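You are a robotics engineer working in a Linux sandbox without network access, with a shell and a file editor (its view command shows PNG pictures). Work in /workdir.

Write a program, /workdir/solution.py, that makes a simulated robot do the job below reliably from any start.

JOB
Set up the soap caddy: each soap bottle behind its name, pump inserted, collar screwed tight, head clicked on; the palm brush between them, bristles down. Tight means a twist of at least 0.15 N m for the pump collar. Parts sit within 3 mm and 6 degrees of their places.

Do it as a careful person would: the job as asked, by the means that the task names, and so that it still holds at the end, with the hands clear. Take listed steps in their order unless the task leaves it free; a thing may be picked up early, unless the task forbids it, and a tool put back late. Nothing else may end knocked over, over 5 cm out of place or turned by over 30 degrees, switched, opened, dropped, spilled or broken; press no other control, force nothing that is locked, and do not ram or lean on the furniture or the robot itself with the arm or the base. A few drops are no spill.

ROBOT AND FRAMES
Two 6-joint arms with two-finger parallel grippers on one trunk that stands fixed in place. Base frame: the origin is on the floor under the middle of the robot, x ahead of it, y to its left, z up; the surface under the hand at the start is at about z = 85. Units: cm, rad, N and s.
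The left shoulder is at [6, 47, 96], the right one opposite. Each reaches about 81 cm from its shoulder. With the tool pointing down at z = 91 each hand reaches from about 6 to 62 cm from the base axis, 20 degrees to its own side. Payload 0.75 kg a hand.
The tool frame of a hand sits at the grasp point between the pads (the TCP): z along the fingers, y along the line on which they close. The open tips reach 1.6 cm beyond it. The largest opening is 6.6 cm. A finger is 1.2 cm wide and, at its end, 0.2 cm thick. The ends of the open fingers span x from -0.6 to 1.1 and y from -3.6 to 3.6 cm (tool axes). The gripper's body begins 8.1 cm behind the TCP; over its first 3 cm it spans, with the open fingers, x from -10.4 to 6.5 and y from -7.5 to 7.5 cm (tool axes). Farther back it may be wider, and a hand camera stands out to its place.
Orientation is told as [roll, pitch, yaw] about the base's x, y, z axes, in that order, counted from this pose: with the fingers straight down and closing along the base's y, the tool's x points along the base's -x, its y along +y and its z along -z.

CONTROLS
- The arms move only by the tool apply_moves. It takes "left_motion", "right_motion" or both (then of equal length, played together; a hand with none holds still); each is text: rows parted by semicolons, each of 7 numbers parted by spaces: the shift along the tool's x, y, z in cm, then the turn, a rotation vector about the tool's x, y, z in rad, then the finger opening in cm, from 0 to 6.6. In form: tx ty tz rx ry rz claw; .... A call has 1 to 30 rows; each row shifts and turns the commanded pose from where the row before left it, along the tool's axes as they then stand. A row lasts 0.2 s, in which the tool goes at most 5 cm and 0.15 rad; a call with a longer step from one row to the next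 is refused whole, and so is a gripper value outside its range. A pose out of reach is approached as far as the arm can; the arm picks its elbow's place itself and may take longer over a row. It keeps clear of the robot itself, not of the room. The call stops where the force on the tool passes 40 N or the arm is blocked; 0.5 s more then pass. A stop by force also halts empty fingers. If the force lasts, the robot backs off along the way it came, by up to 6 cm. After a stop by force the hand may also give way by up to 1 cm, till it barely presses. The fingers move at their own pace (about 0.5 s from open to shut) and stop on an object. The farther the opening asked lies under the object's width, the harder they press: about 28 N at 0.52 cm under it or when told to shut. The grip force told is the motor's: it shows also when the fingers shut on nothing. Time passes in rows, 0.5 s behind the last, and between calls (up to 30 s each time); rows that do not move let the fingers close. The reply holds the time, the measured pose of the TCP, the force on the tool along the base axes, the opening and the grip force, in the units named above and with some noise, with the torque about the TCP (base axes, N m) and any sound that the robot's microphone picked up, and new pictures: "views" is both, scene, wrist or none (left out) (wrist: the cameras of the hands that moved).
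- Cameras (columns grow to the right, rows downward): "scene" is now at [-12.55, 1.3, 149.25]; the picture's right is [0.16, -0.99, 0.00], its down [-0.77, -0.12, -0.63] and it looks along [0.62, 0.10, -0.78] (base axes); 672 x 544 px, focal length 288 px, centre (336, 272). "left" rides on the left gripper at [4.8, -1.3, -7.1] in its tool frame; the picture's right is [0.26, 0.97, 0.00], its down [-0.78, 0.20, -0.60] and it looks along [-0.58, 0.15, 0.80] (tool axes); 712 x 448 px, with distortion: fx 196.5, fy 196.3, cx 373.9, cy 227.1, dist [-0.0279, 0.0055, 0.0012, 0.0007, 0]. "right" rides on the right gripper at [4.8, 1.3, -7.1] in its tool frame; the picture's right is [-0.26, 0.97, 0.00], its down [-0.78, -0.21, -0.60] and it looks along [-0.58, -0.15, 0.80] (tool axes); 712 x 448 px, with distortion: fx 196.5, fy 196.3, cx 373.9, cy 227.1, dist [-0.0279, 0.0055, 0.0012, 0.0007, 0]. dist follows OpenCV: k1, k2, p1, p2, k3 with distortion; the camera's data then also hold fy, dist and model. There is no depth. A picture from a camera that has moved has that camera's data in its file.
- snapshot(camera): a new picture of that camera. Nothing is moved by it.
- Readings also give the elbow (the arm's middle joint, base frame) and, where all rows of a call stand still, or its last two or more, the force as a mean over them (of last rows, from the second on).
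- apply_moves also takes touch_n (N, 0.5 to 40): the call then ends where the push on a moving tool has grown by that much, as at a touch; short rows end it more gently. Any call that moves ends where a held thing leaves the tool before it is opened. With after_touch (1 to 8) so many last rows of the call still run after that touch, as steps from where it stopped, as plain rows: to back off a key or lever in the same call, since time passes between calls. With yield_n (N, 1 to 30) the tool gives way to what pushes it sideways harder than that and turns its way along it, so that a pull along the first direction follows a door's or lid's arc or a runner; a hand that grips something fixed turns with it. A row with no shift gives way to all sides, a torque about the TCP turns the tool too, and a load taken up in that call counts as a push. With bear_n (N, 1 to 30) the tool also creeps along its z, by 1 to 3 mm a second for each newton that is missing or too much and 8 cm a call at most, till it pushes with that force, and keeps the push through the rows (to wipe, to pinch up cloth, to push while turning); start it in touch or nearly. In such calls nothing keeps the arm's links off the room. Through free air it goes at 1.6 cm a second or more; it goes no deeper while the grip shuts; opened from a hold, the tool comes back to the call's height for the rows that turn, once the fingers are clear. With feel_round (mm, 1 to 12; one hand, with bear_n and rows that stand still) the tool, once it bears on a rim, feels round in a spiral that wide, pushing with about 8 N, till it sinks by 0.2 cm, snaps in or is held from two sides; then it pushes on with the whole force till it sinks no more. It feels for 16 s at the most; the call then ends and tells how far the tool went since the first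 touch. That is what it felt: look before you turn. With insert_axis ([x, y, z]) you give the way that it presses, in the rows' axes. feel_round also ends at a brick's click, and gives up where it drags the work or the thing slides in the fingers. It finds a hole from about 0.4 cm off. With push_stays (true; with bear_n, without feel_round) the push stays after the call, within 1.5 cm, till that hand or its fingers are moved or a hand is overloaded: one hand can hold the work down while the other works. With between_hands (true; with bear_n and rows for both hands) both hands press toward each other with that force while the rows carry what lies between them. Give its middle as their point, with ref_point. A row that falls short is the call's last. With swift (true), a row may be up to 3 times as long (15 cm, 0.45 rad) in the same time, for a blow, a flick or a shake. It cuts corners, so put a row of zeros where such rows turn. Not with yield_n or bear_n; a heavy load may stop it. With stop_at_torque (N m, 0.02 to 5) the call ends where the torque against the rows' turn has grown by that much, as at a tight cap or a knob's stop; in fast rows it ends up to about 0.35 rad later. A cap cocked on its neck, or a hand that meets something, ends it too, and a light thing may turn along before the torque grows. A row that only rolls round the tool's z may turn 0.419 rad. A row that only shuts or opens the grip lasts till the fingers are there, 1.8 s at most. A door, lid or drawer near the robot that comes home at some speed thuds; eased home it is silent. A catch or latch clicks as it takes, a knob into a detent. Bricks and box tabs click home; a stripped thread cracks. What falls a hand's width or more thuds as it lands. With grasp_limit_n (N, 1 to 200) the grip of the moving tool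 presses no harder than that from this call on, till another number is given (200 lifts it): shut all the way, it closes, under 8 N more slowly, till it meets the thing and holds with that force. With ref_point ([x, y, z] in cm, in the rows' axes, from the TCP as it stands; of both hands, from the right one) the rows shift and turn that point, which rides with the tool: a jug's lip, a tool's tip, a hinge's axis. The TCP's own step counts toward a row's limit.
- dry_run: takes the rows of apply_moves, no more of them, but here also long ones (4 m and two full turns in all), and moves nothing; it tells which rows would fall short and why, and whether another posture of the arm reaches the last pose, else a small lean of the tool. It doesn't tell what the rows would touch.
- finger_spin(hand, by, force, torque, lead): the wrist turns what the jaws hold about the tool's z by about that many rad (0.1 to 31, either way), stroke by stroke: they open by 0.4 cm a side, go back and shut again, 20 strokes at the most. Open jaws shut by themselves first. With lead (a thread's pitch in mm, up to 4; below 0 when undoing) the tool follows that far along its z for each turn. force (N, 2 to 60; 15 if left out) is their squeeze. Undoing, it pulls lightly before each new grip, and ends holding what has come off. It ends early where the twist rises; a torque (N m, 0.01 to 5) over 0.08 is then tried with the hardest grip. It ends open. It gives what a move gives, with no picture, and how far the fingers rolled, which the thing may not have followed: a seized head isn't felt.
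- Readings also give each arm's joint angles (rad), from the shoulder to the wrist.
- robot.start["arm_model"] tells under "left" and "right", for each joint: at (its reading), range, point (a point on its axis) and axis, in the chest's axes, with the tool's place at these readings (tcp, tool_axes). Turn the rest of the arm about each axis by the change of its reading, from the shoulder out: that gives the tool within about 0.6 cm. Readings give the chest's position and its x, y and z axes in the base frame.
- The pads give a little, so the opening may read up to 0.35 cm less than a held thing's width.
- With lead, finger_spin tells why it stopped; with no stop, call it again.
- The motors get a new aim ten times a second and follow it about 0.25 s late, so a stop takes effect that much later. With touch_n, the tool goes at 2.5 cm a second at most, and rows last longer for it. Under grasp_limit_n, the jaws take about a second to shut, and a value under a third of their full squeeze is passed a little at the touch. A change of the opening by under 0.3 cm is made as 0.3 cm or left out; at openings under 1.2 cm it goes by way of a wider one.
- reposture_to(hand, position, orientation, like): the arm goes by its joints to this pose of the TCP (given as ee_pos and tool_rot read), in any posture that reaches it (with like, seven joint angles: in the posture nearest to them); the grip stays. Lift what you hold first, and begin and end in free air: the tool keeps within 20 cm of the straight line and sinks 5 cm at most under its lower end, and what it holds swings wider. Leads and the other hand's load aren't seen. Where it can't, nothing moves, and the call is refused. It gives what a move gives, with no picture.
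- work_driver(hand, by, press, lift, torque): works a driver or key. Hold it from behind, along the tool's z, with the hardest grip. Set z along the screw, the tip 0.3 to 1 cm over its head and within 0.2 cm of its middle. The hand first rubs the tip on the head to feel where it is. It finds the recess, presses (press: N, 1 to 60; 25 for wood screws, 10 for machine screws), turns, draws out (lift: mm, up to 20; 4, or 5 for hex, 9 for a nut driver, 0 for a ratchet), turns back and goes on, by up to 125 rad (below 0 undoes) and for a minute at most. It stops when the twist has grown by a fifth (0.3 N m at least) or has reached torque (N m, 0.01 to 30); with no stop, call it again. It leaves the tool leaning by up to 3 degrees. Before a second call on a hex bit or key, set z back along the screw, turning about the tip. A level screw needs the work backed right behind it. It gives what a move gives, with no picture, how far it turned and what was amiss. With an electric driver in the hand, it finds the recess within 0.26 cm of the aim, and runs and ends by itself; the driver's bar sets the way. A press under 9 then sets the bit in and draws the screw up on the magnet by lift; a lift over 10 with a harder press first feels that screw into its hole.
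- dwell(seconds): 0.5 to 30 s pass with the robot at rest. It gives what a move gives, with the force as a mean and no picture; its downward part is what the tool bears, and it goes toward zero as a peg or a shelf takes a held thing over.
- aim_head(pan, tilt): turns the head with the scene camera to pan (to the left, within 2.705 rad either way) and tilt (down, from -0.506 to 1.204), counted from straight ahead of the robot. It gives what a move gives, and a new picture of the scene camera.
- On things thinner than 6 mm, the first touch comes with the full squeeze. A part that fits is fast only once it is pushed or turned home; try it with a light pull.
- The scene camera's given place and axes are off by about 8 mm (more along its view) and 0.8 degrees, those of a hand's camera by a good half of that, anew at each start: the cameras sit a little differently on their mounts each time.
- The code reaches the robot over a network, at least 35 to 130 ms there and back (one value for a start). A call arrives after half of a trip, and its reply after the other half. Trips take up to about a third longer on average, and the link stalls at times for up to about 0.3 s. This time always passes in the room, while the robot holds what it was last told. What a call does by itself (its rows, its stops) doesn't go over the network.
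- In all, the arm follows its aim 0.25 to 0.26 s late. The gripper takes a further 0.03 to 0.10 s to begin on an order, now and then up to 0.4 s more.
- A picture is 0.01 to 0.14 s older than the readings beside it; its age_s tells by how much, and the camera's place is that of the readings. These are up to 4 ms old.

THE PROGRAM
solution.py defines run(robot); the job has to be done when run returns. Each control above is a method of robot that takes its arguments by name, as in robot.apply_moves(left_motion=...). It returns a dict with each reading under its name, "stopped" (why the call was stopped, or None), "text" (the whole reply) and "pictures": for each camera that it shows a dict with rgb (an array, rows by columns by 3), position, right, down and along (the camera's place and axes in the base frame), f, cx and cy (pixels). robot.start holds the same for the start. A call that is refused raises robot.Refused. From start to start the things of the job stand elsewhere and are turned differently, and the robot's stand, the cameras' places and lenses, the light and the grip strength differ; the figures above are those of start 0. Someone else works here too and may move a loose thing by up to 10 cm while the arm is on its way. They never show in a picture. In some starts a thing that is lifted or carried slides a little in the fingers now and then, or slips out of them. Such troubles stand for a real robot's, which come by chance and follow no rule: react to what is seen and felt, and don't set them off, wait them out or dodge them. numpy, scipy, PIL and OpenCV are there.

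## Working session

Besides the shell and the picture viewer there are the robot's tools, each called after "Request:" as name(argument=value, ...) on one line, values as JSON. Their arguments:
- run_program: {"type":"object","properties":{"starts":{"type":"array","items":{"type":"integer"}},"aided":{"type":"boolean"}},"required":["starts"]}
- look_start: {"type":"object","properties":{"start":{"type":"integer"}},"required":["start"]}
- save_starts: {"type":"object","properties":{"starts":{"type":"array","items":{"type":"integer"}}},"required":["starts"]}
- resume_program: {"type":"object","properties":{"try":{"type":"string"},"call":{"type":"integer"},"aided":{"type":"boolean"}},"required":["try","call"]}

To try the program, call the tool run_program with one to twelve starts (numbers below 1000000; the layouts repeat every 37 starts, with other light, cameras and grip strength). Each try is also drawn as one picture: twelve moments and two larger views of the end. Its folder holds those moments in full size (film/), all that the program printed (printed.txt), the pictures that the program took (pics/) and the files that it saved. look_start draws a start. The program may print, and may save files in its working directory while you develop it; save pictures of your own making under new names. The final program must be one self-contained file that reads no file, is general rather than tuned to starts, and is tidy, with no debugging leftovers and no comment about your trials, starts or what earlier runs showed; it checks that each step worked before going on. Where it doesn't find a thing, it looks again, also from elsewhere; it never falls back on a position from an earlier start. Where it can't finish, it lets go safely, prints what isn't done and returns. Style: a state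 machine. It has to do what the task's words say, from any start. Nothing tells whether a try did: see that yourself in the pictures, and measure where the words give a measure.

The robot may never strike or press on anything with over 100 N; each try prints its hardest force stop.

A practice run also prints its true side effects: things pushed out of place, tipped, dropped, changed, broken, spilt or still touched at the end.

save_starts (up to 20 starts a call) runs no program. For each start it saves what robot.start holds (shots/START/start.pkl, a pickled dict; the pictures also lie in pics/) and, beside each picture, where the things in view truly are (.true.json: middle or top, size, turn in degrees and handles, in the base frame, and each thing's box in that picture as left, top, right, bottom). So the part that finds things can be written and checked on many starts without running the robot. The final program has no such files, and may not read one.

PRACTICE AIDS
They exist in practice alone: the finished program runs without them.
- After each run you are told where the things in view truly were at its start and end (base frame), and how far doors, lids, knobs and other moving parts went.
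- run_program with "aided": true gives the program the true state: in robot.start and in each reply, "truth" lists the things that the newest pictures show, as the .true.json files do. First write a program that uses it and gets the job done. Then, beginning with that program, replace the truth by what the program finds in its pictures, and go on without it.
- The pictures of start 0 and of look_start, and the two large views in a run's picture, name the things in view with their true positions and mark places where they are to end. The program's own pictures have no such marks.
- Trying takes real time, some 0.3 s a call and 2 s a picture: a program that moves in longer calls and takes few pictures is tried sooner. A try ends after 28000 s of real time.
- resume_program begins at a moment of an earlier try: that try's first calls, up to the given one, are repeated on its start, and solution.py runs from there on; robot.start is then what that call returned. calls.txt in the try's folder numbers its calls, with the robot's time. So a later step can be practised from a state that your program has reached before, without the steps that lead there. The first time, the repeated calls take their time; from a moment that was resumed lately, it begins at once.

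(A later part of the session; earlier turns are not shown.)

Request:
run_program(starts=[1036,1037,1038,1039,1040,1041,1042,1043,1044,1045,1046,1047])

```text
start 1036: the program ran to its end; ended at 1033 s after 645 calls; force stops 0; side effects: none; picture: runs/050_start1036/film.png
truly, at the start (base frame, cm): soap caddy middle [52.2, -3.5, 86.5], turned -84.0 degrees; dish soap bottle middle [38.5, 20.4, 90.8], turned -57.0 degrees; pump insert middle [50.1, -21.5, 91.9], turned -82.0 degrees; hand soap bottle middle [50.5, 20.9, 90.8], turned 12.0 degrees; pump insert middle [50.9, -27.1, 91.9], turned -82.0 degrees; palm brush middle [64.3, -27.0, 88.7], turned 76.0 degrees; pump collar middle [51.4, 12.3, 85.9], turned -120.0 degrees; pump head middle [37.3, 3.9, 86.1], turned -91.0 degrees; pump collar middle [39.4, -1.5, 85.9], turned -80.0 degrees; pump head middle [37.2, -17.8, 86.1], turned -24.0 degrees; pump stand middle [50.5, -24.3, 89.7], turned -82.0 degrees; scrubbing brush middle [65.7, 18.1, 89.2], turned -20.0 degrees
truly, at the end (base frame, cm): soap caddy middle [52.2, -3.5, 86.5], turned -85.0 degrees; dish soap bottle middle [51.4, 4.0, 91.6], turned -60.0 degrees; pump insert middle [51.5, 4.0, 94.9], turned -84.0 degrees; hand soap bottle middle [52.8, -11.0, 91.6], turned 9.0 degrees; pump insert middle [52.7, -11.0, 94.9], turned -74.0 degrees; palm brush middle [52.2, -3.4, 89.5], turned 16.0 degrees; pump collar middle [52.8, -11.0, 97.1], turned -153.0 degrees; pump head middle [50.6, 4.8, 100.9], turned -130.0 degrees; pump collar middle [51.4, 4.0, 97.1], turned -84.0 degrees; pump head middle [52.0, -11.9, 100.9], turned -40.0 degrees; pump stand middle [50.3, -24.1, 89.7], turned -81.0 degrees
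truly, parts that move: rice cooker heat dial turns from 210 (shut) to 0 (open) degrees: 210 at the start, 210 to 210 on the way, 210 at the end; right store cupboard door turns from 0 (shut) to 108 (open) degrees: 0 at the start, 0 to 0 on the way, 0 at the end; left store cupboard door turns from 0 (shut) to 108 (open) degrees: 0 at the start, 0 to 0 on the way, 0 at the end

start 1037: the program ran to its end; ended at 953 s after 555 calls; force stops 0; side effects: none; picture: runs/050_start1037/film.png
truly, at the start (base frame, cm): soap caddy middle [43.2, 7.5, 86.5], turned -87.0 degrees; dish soap bottle middle [32.6, 29.3, 90.8], turned -65.0 degrees; pump insert middle [43.7, -14.6, 91.9], turned -74.0 degrees; hand soap bottle middle [42.7, 28.0, 90.8], turned 165.0 degrees; pump insert middle [45.2, -20.0, 91.9], turned -74.0 degrees; palm brush middle [31.7, -11.2, 88.7], turned -87.0 degrees; pump collar middle [34.9, 12.5, 85.9], turned 97.0 degrees; pump head middle [31.8, 7.5, 86.1], turned -93.0 degrees; pump collar middle [32.7, 17.9, 85.9], turned -94.0 degrees; pump head middle [31.8, 1.6, 86.1], turned -60.0 degrees; pump stand middle [44.4, -17.3, 89.7], turned -74.0 degrees; scrubbing brush middle [60.7, 28.1, 89.2], turned -20.0 degrees; sink stopper middle [59.0, 40.0, 86.9], turned -90.0 degrees
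truly, at the end (base frame, cm): soap caddy middle [43.2, 7.4, 86.5], turned -87.0 degrees; dish soap bottle middle [42.8, 14.8, 91.6], turned -84.0 degrees; hand soap bottle middle [43.6, 0.0, 91.6], turned 129.0 degrees; pump insert middle [43.6, 0.0, 94.9], turned -65.0 degrees; palm brush middle [43.3, 7.5, 89.5], turned -7.0 degrees; pump collar middle [43.6, 0.0, 97.1], turned 45.0 degrees; pump head middle [41.8, 15.4, 100.9], turned -121.0 degrees; pump collar middle [42.8, 14.8, 97.1], turned -104.0 degrees; pump head middle [42.8, 0.9, 100.9], turned -142.0 degrees; pump stand middle [44.4, -17.4, 89.7], turned -75.0 degrees; sink stopper middle [59.0, 40.0, 86.9], turned -90.0 degrees; scrubbing brush middle [60.7, 28.1, 89.2], turned -20.0 degrees
truly, parts that move: rice cooker heat dial turns from 210 (shut) to 0 (open) degrees: 210 at the start, 210 to 210 on the way, 210 at the end; left store cupboard door turns from 0 (shut) to 108 (open) degrees: 0 at the start, 0 to 0 on the way, 0 at the end; right store cupboard door turns from 0 (shut) to 108 (open) degrees: 0 at the start, 0 to 0 on the way, 0 at the end

start 1038: the program ran to its end; ended at 1036 s after 609 calls; force stops 0; side effects: none; picture: runs/050_start1038/film.png
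truly, at the start (base frame, cm): soap caddy middle [44.8, -3.3, 86.5], turned -83.0 degrees; dish soap bottle middle [46.9, 31.8, 90.8], turned -47.0 degrees; pump insert middle [34.4, -23.8, 91.9], turned -100.0 degrees; hand soap bottle middle [42.9, 17.6, 90.8], turned -85.0 degrees; pump insert middle [33.5, -29.3, 91.9], turned -100.0 degrees; palm brush middle [50.4, -25.5, 88.7], turned 11.0 degrees; pump collar middle [34.3, 4.7, 85.9], turned 156.0 degrees; pump head middle [30.9, -8.0, 86.1], turned -176.0 degrees; pump collar middle [35.7, 17.6, 85.9], turned 26.0 degrees; pump head middle [31.1, -13.9, 86.1], turned -78.0 degrees; pump stand middle [34.0, -26.6, 89.7], turned -100.0 degrees; scrubbing brush middle [60.7, 18.1, 89.2], turned -20.0 degrees; sink stopper middle [59.0, 30.0, 86.9], turned -90.0 degrees
truly, at the end (base frame, cm): soap caddy middle [44.9, -3.3, 86.5], turned -84.0 degrees; dish soap bottle middle [44.0, 4.1, 91.6], turned -79.0 degrees; pump insert middle [44.0, 4.1, 94.9], turned 3.0 degrees; hand soap bottle middle [45.7, -10.6, 91.6], turned -19.0 degrees; pump insert middle [45.7, -10.6, 94.9], turned -99.0 degrees; palm brush middle [45.0, -3.4, 89.5], turned -88.0 degrees; pump collar middle [44.0, 4.1, 97.1], turned 153.0 degrees; pump head middle [43.4, 5.2, 100.9], turned -149.0 degrees; pump collar middle [45.7, -10.6, 97.1], turned -7.0 degrees; pump head middle [44.9, -11.5, 100.9], turned -39.0 degrees; pump stand middle [33.9, -26.7, 89.7], turned -100.0 degrees; sink stopper middle [59.0, 30.0, 86.9], turned -90.0 degrees
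truly, parts that move: rice cooker heat dial turns from 210 (shut) to 0 (open) degrees: 210 at the start, 210 to 210 on the way, 210 at the end; left store cupboard door turns from 0 (shut) to 108 (open) degrees: 0 at the start, 0 to 0 on the way, 0 at the end; right store cupboard door turns from 0 (shut) to 108 (open) degrees: 0 at the start, 0 to 0 on the way, 0 at the end

start 1039: the program ran to its end; ended at 947 s after 576 calls; force stops 0; side effects: none; picture: runs/050_start1039/film.png
truly, at the start (base frame, cm): soap caddy middle [49.0, 7.6, 86.5], turned -90.0 degrees; dish soap bottle middle [50.6, 40.3, 90.8], turned 29.0 degrees; pump insert middle [55.0, -14.1, 91.9], turned -94.0 degrees; hand soap bottle middle [48.2, 29.0, 90.8], turned -89.0 degrees; pump insert middle [54.6, -19.7, 91.9], turned -94.0 degrees; palm brush middle [45.1, -21.3, 88.7], turned -25.0 degrees; pump collar middle [37.7, 11.9, 85.9], turned 105.0 degrees; pump head middle [37.0, 3.3, 86.1], turned 47.0 degrees; pump collar middle [36.2, 18.2, 85.9], turned -73.0 degrees; pump head middle [36.5, -6.5, 86.1], turned 22.0 degrees; pump stand middle [54.8, -16.9, 89.7], turned -94.0 degrees
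truly, at the end (base frame, cm): soap caddy middle [48.9, 7.5, 86.5], turned -91.0 degrees; dish soap bottle middle [49.0, 15.0, 91.6], turned -1.0 degrees; pump insert middle [48.8, 0.0, 94.9], turned -70.0 degrees; hand soap bottle middle [48.8, -0.1, 91.6], turned -105.0 degrees; pump insert middle [48.8, 15.0, 94.9], turned -103.0 degrees; palm brush middle [48.8, 7.6, 89.5], turned -44.0 degrees; pump collar middle [49.0, 15.0, 97.1], turned 103.0 degrees; pump head middle [49.9, 14.4, 100.9], turned 61.0 degrees; pump collar middle [48.8, -0.1, 97.1], turned 149.0 degrees; pump head middle [49.5, -0.9, 100.9], turned 41.0 degrees; pump stand middle [54.8, -17.0, 89.7], turned -95.0 degrees; sink stopper middle [64.0, 40.0, 86.9], turned -90.0 degrees
truly, parts that move: rice cooker heat dial turns from 210 (shut) to 0 (open) degrees: 210 at the start, 210 to 210 on the way, 210 at the end; left store cupboard door turns from 0 (shut) to 108 (open) degrees: 0 at the start, 0 to 0 on the way, 0 at the end; right store cupboard door turns from 0 (shut) to 108 (open) degrees: 0 at the start, 0 to 0 on the way, 0 at the end

start 1040: the program ran to its end; ended at 912 s after 558 calls; force stops 0; side effects: none; picture: runs/050_start1040/film.png
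truly, at the start (base frame, cm): soap caddy middle [46.3, -4.2, 86.5], turned -98.0 degrees; dish soap bottle middle [34.8, 18.0, 90.8], turned 76.0 degrees; pump insert middle [45.6, -24.3, 91.9], turned -102.0 degrees; hand soap bottle middle [46.3, 12.7, 90.8], turned 97.0 degrees; pump insert middle [44.4, -29.8, 91.9], turned -102.0 degrees; palm brush middle [35.2, -37.7, 88.7], turned -173.0 degrees; pump collar middle [31.3, -0.8, 85.9], turned -72.0 degrees; pump head middle [36.4, -6.8, 86.1], turned -89.0 degrees; pump collar middle [34.5, 11.1, 85.9], turned -100.0 degrees; pump head middle [33.9, -14.2, 86.1], turned 110.0 degrees; pump stand middle [45.0, -27.1, 89.7], turned -102.0 degrees; scrubbing brush middle [60.7, 18.1, 89.2], turned -20.0 degrees; dish cloth middle [66.2, -8.2, 85.3], its own corners [[52.5, 4.0, 85.5], [53.8, -20.9, 85.3], [78.8, -20.0, 85.5], [77.7, 5.0, 85.4]], 100% lying open; rice cooker heat dial middle [73.3, -26.0, 90.2], turned to 210.0 degrees (shut 210.0, open 0.0)
truly, at the end (base frame, cm): soap caddy middle [46.2, -4.3, 86.5], turned -98.0 degrees; dish soap bottle middle [47.1, 3.1, 91.6], turned 90.0 degrees; pump insert middle [47.2, 3.2, 94.9], turned 0.0 degrees; hand soap bottle middle [45.1, -11.8, 91.6], turned 167.0 degrees; pump insert middle [45.1, -11.7, 94.9], turned -90.0 degrees; palm brush middle [46.1, -4.2, 89.5], turned 72.0 degrees; pump collar middle [47.1, 3.1, 97.1], turned -65.0 degrees; pump head middle [46.3, 3.9, 100.9], turned -131.0 degrees; pump collar middle [45.1, -11.8, 97.1], turned -142.0 degrees; pump head middle [46.1, -10.9, 100.8], turned 130.0 degrees; pump stand middle [44.9, -26.9, 89.7], turned -103.0 degrees; sink stopper middle [59.0, 30.0, 86.9], turned -90.0 degrees
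truly, parts that move: rice cooker heat dial turns from 210 (shut) to 0 (open) degrees: 210 at the start, 210 to 210 on the way, 210 at the end; left store cupboard door turns from 0 (shut) to 108 (open) degrees: 0 at the start, 0 to 0 on the way, 0 at the end; right store cupboard door turns from 0 (shut) to 108 (open) degrees: 0 at the start, 0 to 0 on the way, 0 at the end

start 1041: the program ran to its end; ended at 1094 s after 664 calls; force stops 0; side effects: none; picture: runs/050_start1041/film.png
truly, at the start (base frame, cm): soap caddy middle [52.4, 6.4, 86.5], turned 89.0 degrees; dish soap bottle middle [38.5, 34.1, 90.8], turned -89.0 degrees; pump insert middle [52.4, -15.5, 91.9], turned -90.0 degrees; hand soap bottle middle [50.0, 28.0, 90.8], turned 128.0 degrees; pump insert middle [52.4, -21.1, 91.9], turned -90.0 degrees; palm brush middle [38.2, -22.2, 88.7], turned 131.0 degrees; pump collar middle [40.8, 8.0, 85.9], turned -119.0 degrees; pump head middle [42.7, 15.0, 86.1], turned -109.0 degrees; pump collar middle [36.0, 19.4, 85.9], turned -88.0 degrees; pump head middle [41.3, -7.4, 86.1], turned 106.0 degrees; pump stand middle [52.4, -18.3, 89.7], turned -90.0 degrees
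truly, at the end (base frame, cm): soap caddy middle [52.3, 6.4, 86.5], turned 89.0 degrees; dish soap bottle middle [52.2, -1.0, 91.6], turned 2.0 degrees; pump insert middle [52.2, -1.1, 94.9], turned -101.0 degrees; hand soap bottle middle [52.3, 13.9, 91.6], turned 99.0 degrees; pump insert middle [52.4, 13.8, 94.9], turned -94.0 degrees; palm brush middle [52.4, 6.4, 89.5], turned -148.0 degrees; pump collar middle [52.3, 13.9, 97.1], turned -135.0 degrees; pump head middle [51.3, 14.2, 100.9], turned -111.0 degrees; pump collar middle [52.2, -1.0, 97.1], turned 1.0 degrees; pump head middle [53.0, -0.2, 100.8], turned 139.0 degrees; pump stand middle [52.2, -18.1, 89.7], turned -89.0 degrees; sink stopper middle [64.0, 40.0, 86.9], turned -90.0 degrees; scrubbing brush middle [65.7, 28.1, 89.2], turned -20.0 degrees
truly, parts that move: rice cooker heat dial turns from 210 (shut) to 0 (open) degrees: 210 at the start, 210 to 210 on the way, 210 at the end; left store cupboard door turns from 0 (shut) to 108 (open) degrees: 0 at the start, 0 to 0 on the way, 0 at the end; right store cupboard door turns from 0 (shut) to 108 (open) degrees: 0 at the start, 0 to 0 on the way, 0 at the end

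start 1042: the program ran to its end; ended at 1139 s after 632 calls; force stops 0; side effects: none; picture: runs/050_start1042/film.png
truly, at the start (base frame, cm): soap caddy middle [52.4, 10.6, 86.5], turned -87.0 degrees; dish soap bottle middle [46.6, 36.5, 90.8], turned -48.0 degrees; pump insert middle [54.6, -5.3, 91.9], turned -86.0 degrees; hand soap bottle middle [48.8, 26.6, 90.8], turned 74.0 degrees; pump insert middle [54.9, -10.8, 91.9], turned -86.0 degrees; palm brush middle [44.7, -11.2, 88.7], turned -111.0 degrees; pump collar middle [41.9, 15.5, 85.9], turned -83.0 degrees; pump head middle [38.8, 9.2, 86.1], turned -71.0 degrees; pump collar middle [37.4, 26.7, 85.9], turned 93.0 degrees; pump head middle [38.2, -3.5, 86.1], turned 134.0 degrees; pump stand middle [54.7, -8.1, 89.7], turned -86.0 degrees; scrubbing brush middle [65.7, 33.1, 89.2], turned -20.0 degrees
truly, at the end (base frame, cm): soap caddy middle [52.4, 10.6, 86.5], turned -87.0 degrees; dish soap bottle middle [52.0, 18.1, 91.6], turned -69.0 degrees; pump insert middle [52.0, 18.1, 94.9], turned -21.0 degrees; hand soap bottle middle [52.8, 3.2, 91.6], turned 43.0 degrees; pump insert middle [52.8, 3.2, 94.9], turned -115.0 degrees; palm brush middle [52.5, 10.6, 89.5], turned -81.0 degrees; pump collar middle [52.8, 3.2, 97.1], turned -126.0 degrees; pump head middle [50.9, 18.6, 100.9], turned -110.0 degrees; pump collar middle [52.0, 18.1, 97.1], turned 50.0 degrees; pump head middle [53.4, 4.2, 100.9], turned 151.0 degrees; scrubbing brush middle [65.7, 33.1, 89.2], turned -20.0 degrees; sink stopper middle [64.0, 45.0, 86.9], turned -90.0 degrees
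truly, parts that move: rice cooker heat dial turns from 210 (shut) to 0 (open) degrees: 210 at the start, 210 to 210 on the way, 210 at the end; left store cupboard door turns from 0 (shut) to 108 (open) degrees: 0 at the start, 0 to 0 on the way, 0 at the end; right store cupboard door turns from 0 (shut) to 108 (open) degrees: 0 at the start, 0 to 0 on the way, 0 at the end

start 1043: the program ran to its end; ended at 962 s after 579 calls; force stops 0; side effects: none; picture: runs/050_start1043/film.png
truly, at the start (base frame, cm): soap caddy middle [43.3, 4.7, 86.5], turned 90.0 degrees; dish soap bottle middle [36.5, 28.8, 90.8], turned -68.0 degrees; pump insert middle [44.0, -14.7, 91.9], turned -94.0 degrees; hand soap bottle middle [44.8, 25.0, 90.8], turned -66.0 degrees; pump insert middle [43.6, -20.2, 91.9], turned -94.0 degrees; palm brush middle [52.7, -18.6, 88.7], turned -30.0 degrees; pump collar middle [35.8, 11.6, 85.9], turned -59.0 degrees; pump head middle [35.0, 2.8, 86.1], turned -89.0 degrees; pump collar middle [33.9, 19.9, 85.9], turned -80.0 degrees; pump head middle [32.0, -7.0, 86.1], turned -107.0 degrees; scrubbing brush middle [60.7, 28.1, 89.2], turned -20.0 degrees; sink stopper middle [59.0, 40.0, 86.9], turned -90.0 degrees; pump stand middle [43.8, -17.4, 89.7], turned -94.0 degrees; dish cloth middle [66.2, 1.8, 85.3], its own corners [[52.5, 14.0, 85.5], [53.8, -10.9, 85.3], [78.8, -10.0, 85.5], [77.7, 15.0, 85.4]], 100% lying open
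truly, at the end (base frame, cm): soap caddy middle [43.3, 4.6, 86.5], turned 90.0 degrees; dish soap bottle middle [43.2, -2.9, 91.6], turned -94.0 degrees; pump insert middle [43.3, 12.1, 94.9], turned 10.0 degrees; hand soap bottle middle [43.3, 12.1, 91.6], turned 39.0 degrees; pump insert middle [43.3, -2.9, 94.9], turned -78.0 degrees; palm brush middle [43.4, 4.7, 89.5], turned -129.0 degrees; pump collar middle [43.3, 12.1, 97.1], turned -88.0 degrees; pump head middle [42.6, 13.0, 100.9], turned -141.0 degrees; pump collar middle [43.2, -2.9, 97.1], turned -9.0 degrees; pump head middle [42.5, -3.8, 100.9], turned -40.0 degrees; pump stand middle [43.7, -17.5, 89.7], turned -95.0 degrees; sink stopper middle [59.0, 40.0, 86.9], turned -90.0 degrees; scrubbing brush middle [60.7, 28.1, 89.2], turned -20.0 degrees
truly, parts that move: rice cooker heat dial turns from 210 (shut) to 0 (open) degrees: 210 at the start, 210 to 210 on the way, 210 at the end; left store cupboard door turns from 0 (shut) to 108 (open) degrees: 0 at the start, 0 to 0 on the way, 0 at the end; right store cupboard door turns from 0 (shut) to 108 (open) degrees: 0 at the start, 0 to 0 on the way, 0 at the end

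start 1044: the program ran to its end; ended at 963 s after 594 calls; force stops 0; side effects: none; picture: runs/050_start1044/film.png
truly, at the start (base frame, cm): soap caddy middle [46.0, 9.7, 86.5], turned -94.0 degrees; dish soap bottle middle [44.6, 45.2, 90.8], turned -52.0 degrees; pump insert middle [41.5, -10.0, 91.9], turned -80.0 degrees; hand soap bottle middle [45.2, 28.2, 90.8], turned -86.0 degrees; pump insert middle [42.5, -15.5, 91.9], turned -80.0 degrees; palm brush middle [34.3, -10.8, 88.7], turned 90.0 degrees; pump collar middle [32.4, 17.4, 85.9], turned -3.0 degrees; pump head middle [37.3, 9.4, 86.1], turned -90.0 degrees; pump collar middle [37.2, 24.6, 85.9], turned -91.0 degrees; pump head middle [34.7, 0.1, 86.1], turned 23.0 degrees; pump stand middle [42.0, -12.8, 89.7], turned -80.0 degrees; scrubbing brush middle [60.7, 33.1, 89.2], turned -20.0 degrees; sink stopper middle [59.0, 45.0, 86.9], turned -90.0 degrees; dish cloth middle [66.2, 6.8, 85.3], its own corners [[52.5, 19.0, 85.5], [53.8, -5.9, 85.3], [78.8, -4.9, 85.5], [77.7, 20.0, 85.4]], 100% lying open
truly, at the end (base frame, cm): soap caddy middle [46.0, 9.9, 86.5], turned -95.0 degrees; dish soap bottle middle [46.6, 17.5, 91.6], turned -98.0 degrees; pump insert middle [46.6, 17.4, 94.9], turned -84.0 degrees; hand soap bottle middle [45.4, 2.4, 91.6], turned -100.0 degrees; pump insert middle [45.3, 2.4, 94.9], turned -150.0 degrees; palm brush middle [46.1, 9.9, 89.5], turned 132.0 degrees; pump collar middle [46.6, 17.5, 97.1], turned -15.0 degrees; pump head middle [45.7, 18.2, 100.9], turned -130.0 degrees; pump collar middle [45.4, 2.4, 97.1], turned -83.0 degrees; pump head middle [46.0, 1.5, 100.9], turned 40.0 degrees; scrubbing brush middle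 [60.7, 33.1, 89.2], turned -20.0 degrees; sink stopper middle [59.0, 45.0, 86.9], turned -90.0 degrees; pump stand middle [41.9, -12.6, 89.7], turned -81.0 degrees
truly, parts that move: rice cooker heat dial turns from 210 (shut) to 0 (open) degrees: 210 at the start, 210 to 210 on the way, 210 at the end; left store cupboard door turns from 0 (shut) to 108 (open) degrees: 0 at the start, 0 to 0 on the way, 0 at the end; right store cupboard door turns from 0 (shut) to 108 (open) degrees: 0 at the start, 0 to 0 on the way, 0 at the end

start 1045: the program ran to its end; ended at 1028 s after 616 calls; force stops 0; side effects: none; picture: runs/050_start1045/film.png
truly, at the start (base frame, cm): soap caddy middle [49.2, -3.5, 86.5], turned -88.0 degrees; dish soap bottle middle [46.7, 32.7, 90.8], turned -103.0 degrees; pump insert middle [51.7, -19.6, 91.9], turned -72.0 degrees; hand soap bottle middle [43.7, 15.6, 90.8], turned 154.0 degrees; pump insert middle [53.5, -24.9, 91.9], turned -72.0 degrees; palm brush middle [37.8, -30.7, 88.7], turned 130.0 degrees; pump collar middle [40.8, 1.3, 85.9], turned -101.0 degrees; pump head middle [37.4, -4.6, 86.1], turned -66.0 degrees; pump collar middle [36.1, 8.0, 85.9], turned -125.0 degrees; pump head middle [40.0, -16.3, 86.1], turned -161.0 degrees; pump stand middle [52.6, -22.3, 89.7], turned -72.0 degrees; scrubbing brush middle [65.7, 18.1, 89.2], turned -20.0 degrees
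truly, at the end (base frame, cm): soap caddy middle [49.2, -3.5, 86.5], turned -88.0 degrees; dish soap bottle middle [48.8, 4.1, 91.6], turned -128.0 degrees; pump insert middle [48.8, 4.1, 94.9], turned -34.0 degrees; hand soap bottle middle [49.5, -11.0, 91.6], turned 165.0 degrees; pump insert middle [49.4, -11.0, 94.9], turned -53.0 degrees; palm brush middle [49.3, -3.4, 89.5], turned 129.0 degrees; pump collar middle [48.8, 4.1, 97.1], turned -120.0 degrees; pump head middle [47.7, 4.5, 100.9], turned -110.0 degrees; pump collar middle [49.5, -11.0, 97.1], turned -157.0 degrees; pump head middle [48.4, -11.6, 100.9], turned -60.0 degrees; pump stand middle [52.7, -22.3, 89.7], turned -71.0 degrees
truly, parts that move: rice cooker heat dial turns from 210 (shut) to 0 (open) degrees: 210 at the start, 210 to 210 on the way, 210 at the end; left store cupboard door turns from 0 (shut) to 108 (open) degrees: 0 at the start, 0 to 0 on the way, 0 at the end; right store cupboard door turns from 0 (shut) to 108 (open) degrees: 0 at the start, 0 to 0 on the way, 0 at the end

start 1046: the program ran to its end; ended at 1058 s after 599 calls; force stops 0; side effects: none; picture: runs/050_start1046/film.png
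truly, at the start (base frame, cm): soap caddy middle [48.0, 2.2, 86.5], turned -90.0 degrees; dish soap bottle middle [32.3, 23.8, 90.8], turned 95.0 degrees; pump insert middle [42.7, -19.1, 91.9], turned -89.0 degrees; hand soap bottle middle [46.4, 17.6, 90.8], turned -89.0 degrees; pump insert middle [42.8, -24.7, 91.9], turned -89.0 degrees; palm brush middle [52.2, -30.1, 88.7], turned -177.0 degrees; pump collar middle [34.4, 5.8, 85.9], turned -119.0 degrees; pump head middle [34.9, -5.0, 86.1], turned 83.0 degrees; pump collar middle [38.9, 20.2, 85.9], turned -92.0 degrees; pump head middle [32.1, -12.2, 86.1], turned -122.0 degrees; pump stand middle [42.7, -21.9, 89.7], turned -89.0 degrees; scrubbing brush middle [60.7, 23.1, 89.2], turned -20.0 degrees
truly, at the end (base frame, cm): soap caddy middle [48.0, 2.1, 86.5], turned -90.0 degrees; dish soap bottle middle [47.9, 9.5, 91.6], turned 93.0 degrees; pump insert middle [47.9, 9.6, 94.9], turned -3.0 degrees; hand soap bottle middle [47.9, -5.4, 91.6], turned -112.0 degrees; pump insert middle [47.9, -5.5, 94.9], turned -78.0 degrees; palm brush middle [48.1, 2.1, 89.5], turned 171.0 degrees; pump collar middle [47.9, 9.5, 97.1], turned -123.0 degrees; pump head middle [49.0, 8.9, 100.9], turned 59.0 degrees; pump collar middle [47.9, -5.4, 97.1], turned 145.0 degrees; pump head middle [47.1, -6.4, 100.9], turned -39.0 degrees; pump stand middle [42.7, -22.0, 89.7], turned -88.0 degrees; sink stopper middle [59.0, 35.0, 86.9], turned -90.0 degrees; scrubbing brush middle [60.7, 23.1, 89.2], turned -20.0 degrees
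truly, parts that move: rice cooker heat dial turns from 210 (shut) to 0 (open) degrees: 210 at the start, 210 to 210 on the way, 210 at the end; left store cupboard door turns from 0 (shut) to 108 (open) degrees: 0 at the start, 0 to 0 on the way, 0 at the end; right store cupboard door turns from 0 (shut) to 108 (open) degrees: 0 at the start, 0 to 0 on the way, 0 at the end
Setback in PICK: the brush is not where it was seen

start 1047: the program ran to its end; ended at 1011 s after 590 calls; force stops 0; side effects: none; picture: runs/050_start1047/film.png
truly, at the start (base frame, cm): soap caddy middle [44.3, -1.3, 86.5], turned -92.0 degrees; dish soap bottle middle [40.3, 31.8, 90.8], turned 50.0 degrees; pump insert middle [46.5, -21.5, 91.9], turned -68.0 degrees; hand soap bottle middle [46.2, 15.9, 90.8], turned -69.0 degrees; pump insert middle [48.5, -26.7, 91.9], turned -68.0 degrees; palm brush middle [33.0, -19.5, 88.7], turned 24.0 degrees; pump collar middle [32.8, 7.7, 85.9], turned -87.0 degrees; pump head middle [34.4, -3.6, 86.1], turned -100.0 degrees; pump collar middle [35.7, 17.7, 85.9], turned 137.0 degrees; pump head middle [32.2, -11.2, 86.1], turned -68.0 degrees; pump stand middle [47.5, -24.1, 89.7], turned -68.0 degrees; scrubbing brush middle [60.7, 23.1, 89.2], turned -20.0 degrees; dish cloth middle [66.2, -3.2, 85.3], its own corners [[52.5, 9.0, 85.5], [53.8, -15.9, 85.3], [78.8, -14.9, 85.5], [77.7, 10.0, 85.4]], 100% lying open
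truly, at the end (base frame, cm): soap caddy middle [44.1, -1.4, 86.5], turned -92.0 degrees; dish soap bottle middle [44.2, 6.1, 91.6], turned 28.0 degrees; pump insert middle [44.2, 6.1, 94.9], turned -130.0 degrees; hand soap bottle middle [43.9, -9.0, 91.6], turned -90.0 degrees; pump insert middle [43.8, -9.0, 94.9], turned -54.0 degrees; palm brush middle [44.1, -1.2, 89.5], turned 76.0 degrees; pump collar middle [44.2, 6.1, 97.1], turned -92.0 degrees; pump head middle [43.3, 6.9, 100.9], turned -130.0 degrees; pump collar middle [43.9, -9.0, 97.1], turned 104.0 degrees; pump head middle [43.2, -10.1, 100.9], turned -29.0 degrees; pump stand middle [47.2, -24.2, 89.7], turned -69.0 degrees; sink stopper middle [59.0, 35.0, 86.9], turned -90.0 degrees; scrubbing brush middle [60.7, 23.1, 89.2], turned -20.0 degrees
truly, parts that move: rice cooker heat dial turns from 210 (shut) to 0 (open) degrees: 210 at the start, 210 to 210 on the way, 210 at the end; left store cupboard door turns from 0 (shut) to 108 (open) degrees: 0 at the start, 0 to 0 on the way, 0 at the end; right store cupboard door turns from 0 (shut) to 108 (open) degrees: 0 at the start, 0 to 0 on the way, 0 at the end
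Setback in LET_GO: the hand bottle does not sit in its place
```

```bash
cd /workdir && md5sum solution.py dev/final_v2.py && cat dev/ends.py && ls runs | tail -30
```

```text
b6353a8e4d40dc627c8743d2c7913a2e  solution.py
b6353a8e4d40dc627c8743d2c7913a2e  dev/final_v2.py
import glob,json,numpy as np,cv2
from PIL import Image,ImageDraw
W=Image.new('RGB',(4*480,3*400))
for i,d in enumerate(sorted(glob.glob('runs/039_start*'))):
    f=sorted(glob.glob(d+'/pics/*_scene.png'))[-1]
    im=np.array(Image.open(f).convert('RGB'))
    h=cv2.cvtColor(im,cv2.COLOR_RGB2HSV)
    # the head is aimed at the caddy, so crop round the picture's middle
    t=Image.fromarray(im[272-100:272+100,336-120:336+120]).resize((480,400),Image.LANCZOS)
    ImageDraw.Draw(t).text((4,4),d[-4:],fill=(255,255,0))
    W.paste(t,((i%4)*480,(i//4)*400))
W.save('dev/ends039.png')
046_start18
046_start21
046_start32
046_start34
047_start14
048_start1024
048_start1025
048_start1026
048_start1027
048_start1028
048_start1029
048_start1030
048_start1031
048_start1032
048_start1033
048_start1034
048_start1035
049_start1024
050_start1036
050_start1037
050_start1038
050_start1039
050_start1040
050_start1041
050_start1042
050_start1043
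050_start1044
050_start1045
050_start1046
050_start1047
```

```bash
cd /workdir && for r in 048 050; do sed "s/039/$r/g" dev/ends.py > dev/ends_$r.py && python3 dev/ends_$r.py; done; ls dev/ends0*.png; ls runs/050_start1036 runs/049_start1024
```

```text
dev/ends039.png
dev/ends048.png
dev/ends050.png
runs/049_start1024:
calls.txt
film
film.png
job_0.FIND_CADDY.pkl
job_114.LET_GO.pkl
job_119.SURVEY.pkl
job_121.CHOOSE.pkl
job_121.PICK.pkl
job_132.CARRY.pkl
job_136.SEAT.pkl
job_150.LET_GO.pkl
job_155.SURVEY.pkl
job_157.BRACE.pkl
job_157.CHOOSE.pkl
job_168.SCREW.pkl
job_241.SURVEY.pkl
job_245.CHOOSE.pkl
job_245.PICK.pkl
job_256.CARRY.pkl
job_261.SEAT.pkl
job_297.LET_GO.pkl
job_3.CALIBRATE.pkl
job_302.SURVEY.pkl
job_304.CHOOSE.pkl
job_304.PICK.pkl
job_315.CARRY.pkl
job_317.SEAT.pkl
job_336.LET_GO.pkl
job_341.SURVEY.pkl
job_343.CHOOSE.pkl
job_343.PICK.pkl
job_354.CARRY.pkl
job_358.SEAT.pkl
job_368.LET_GO.pkl
job_373.SURVEY.pkl
job_375.BRACE.pkl
job_375.CHOOSE.pkl
job_383.SCREW.pkl
job_44.READ_NAMES.pkl
job_442.SURVEY.pkl
job_444.CHOOSE.pkl
job_46.SURVEY.pkl
job_48.CHOOSE.pkl
job_48.PICK.pkl
job_59.CARRY.pkl
job_63.SEAT.pkl
job_73.LET_GO.pkl
job_78.SURVEY.pkl
job_80.CHOOSE.pkl
job_80.PICK.pkl
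job_91.CARRY.pkl
job_95.SEAT.pkl
log.txt
pics
printed.txt
rec.pkl
solution.py

runs/050_start1036:
calls.txt
film
film.png
pics
printed.txt
solution.py
```

View /workdir/dev/ends048.png

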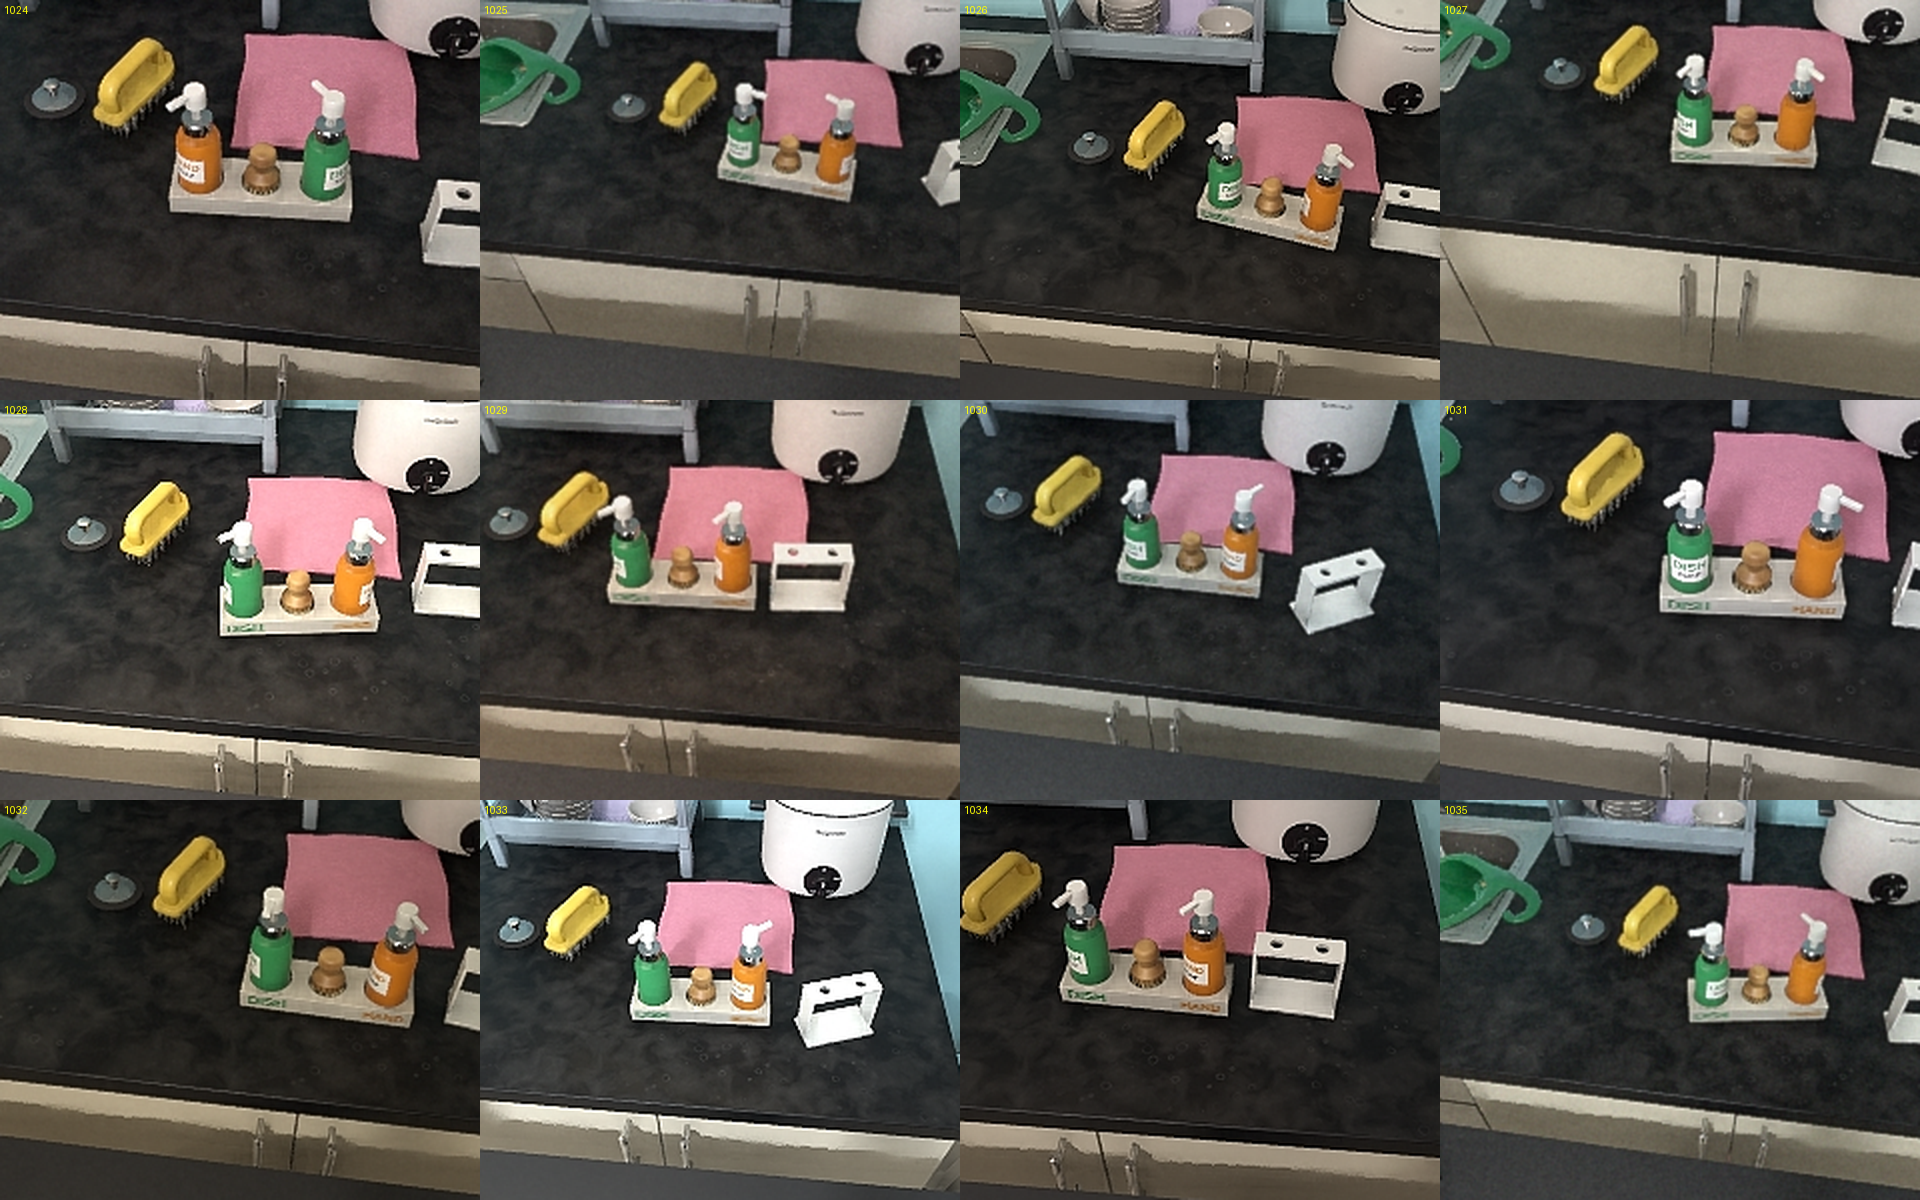

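View /workdir/dev/ends050.png

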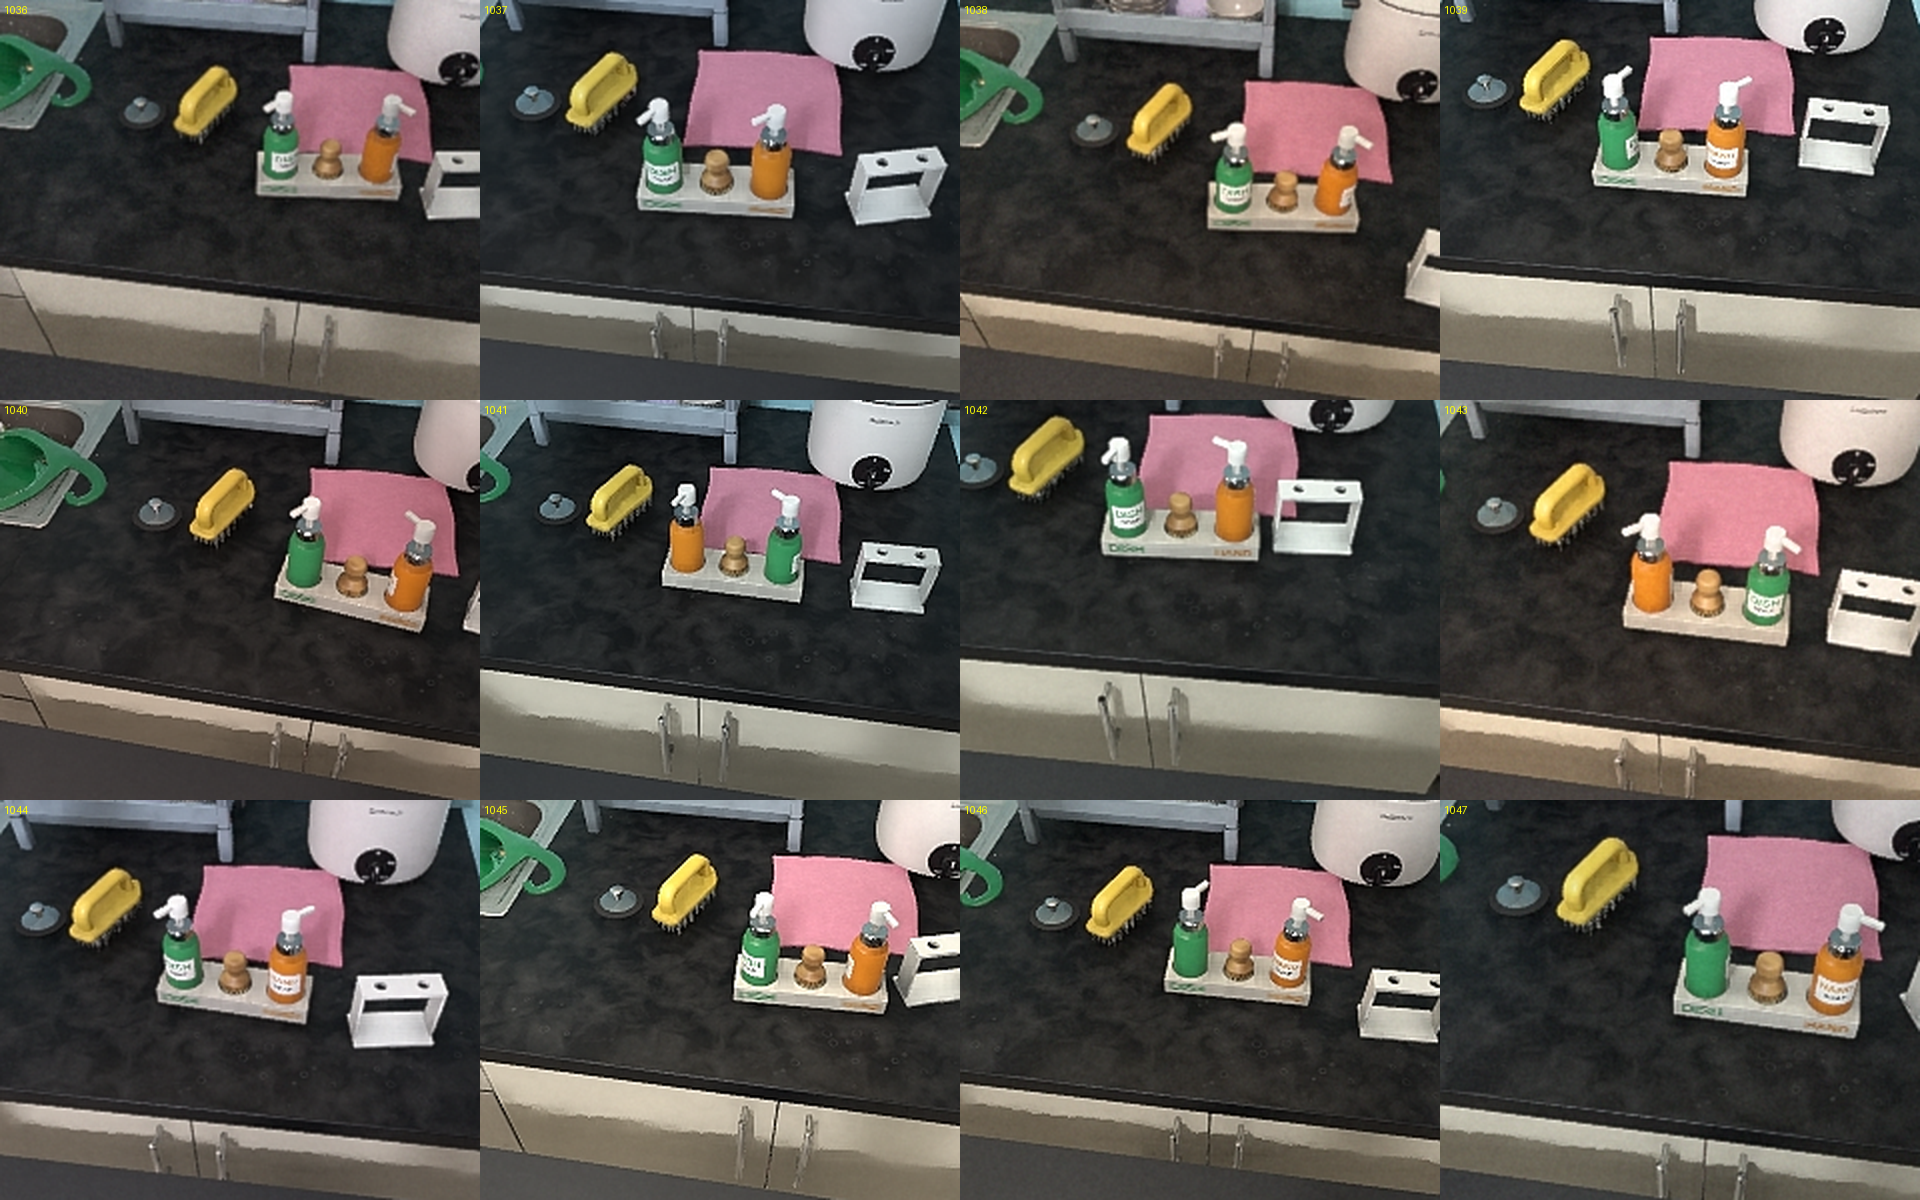

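```bash
cd /workdir && for d in runs/048_start1024 runs/050_start1041 runs/050_start1043; do echo == $d; ls $d; ls $d/pics | head -50 | tr '\n' ' '; echo; head -30 $d/printed.txt; done
```

```text
== runs/048_start1024
calls.txt
film
film.png
pics
printed.txt
solution.py
000_left.json 000_left.png 000_right.json 000_right.png 000_scene.json 000_scene.png 004_scene.json 004_scene.png 007_left.json 007_left.png 009_left.json 009_left.png 012_left.json 012_left.png 014_left.json 014_left.png 017_left.json 017_left.png 020_left.json 020_left.png 024_left.json 024_left.png 027_left.json 027_left.png 029_left.json 029_left.png 033_right.json 033_right.png 036_right.json 036_right.png 039_right.json 039_right.png 041_right.json 041_right.png 044_right.json 044_right.png 046_right.json 046_right.png 051_right.json 051_right.png 054_right.json 054_right.png 056_right.json 056_right.png 059_scene.json 059_scene.png 062_left.json 062_left.png 064_scene.json 064_scene.png 
Setback in SCREW: the collar does not get tight
== runs/050_start1041
calls.txt
film
film.png
pics
printed.txt
solution.py
000_left.json 000_left.png 000_right.json 000_right.png 000_scene.json 000_scene.png 004_scene.json 004_scene.png 007_left.json 007_left.png 009_left.json 009_left.png 012_left.json 012_left.png 015_left.json 015_left.png 017_left.json 017_left.png 020_left.json 020_left.png 022_left.json 022_left.png 025_left.json 025_left.png 029_left.json 029_left.png 033_right.json 033_right.png 036_right.json 036_right.png 039_right.json 039_right.png 041_right.json 041_right.png 044_right.json 044_right.png 046_right.json 046_right.png 049_right.json 049_right.png 053_right.json 053_right.png 055_right.json 055_right.png 059_scene.json 059_scene.png 063_left.json 063_left.png 067_scene.json 067_scene.png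 
== runs/050_start1043
calls.txt
film
film.png
pics
printed.txt
solution.py
000_left.json 000_left.png 000_right.json 000_right.png 000_scene.json 000_scene.png 004_scene.json 004_scene.png 007_left.json 007_left.png 009_left.json 009_left.png 012_left.json 012_left.png 015_left.json 015_left.png 017_left.json 017_left.png 020_left.json 020_left.png 023_left.json 023_left.png 026_left.json 026_left.png 028_left.json 028_left.png 035_right.json 035_right.png 037_right.json 037_right.png 040_right.json 040_right.png 042_right.json 042_right.png 045_right.json 045_right.png 047_right.json 047_right.png 050_right.json 050_right.png 053_right.json 053_right.png 056_right.json 056_right.png 058_scene.json 058_scene.png 061_left.json 061_left.png 064_scene.json 064_scene.png 
```

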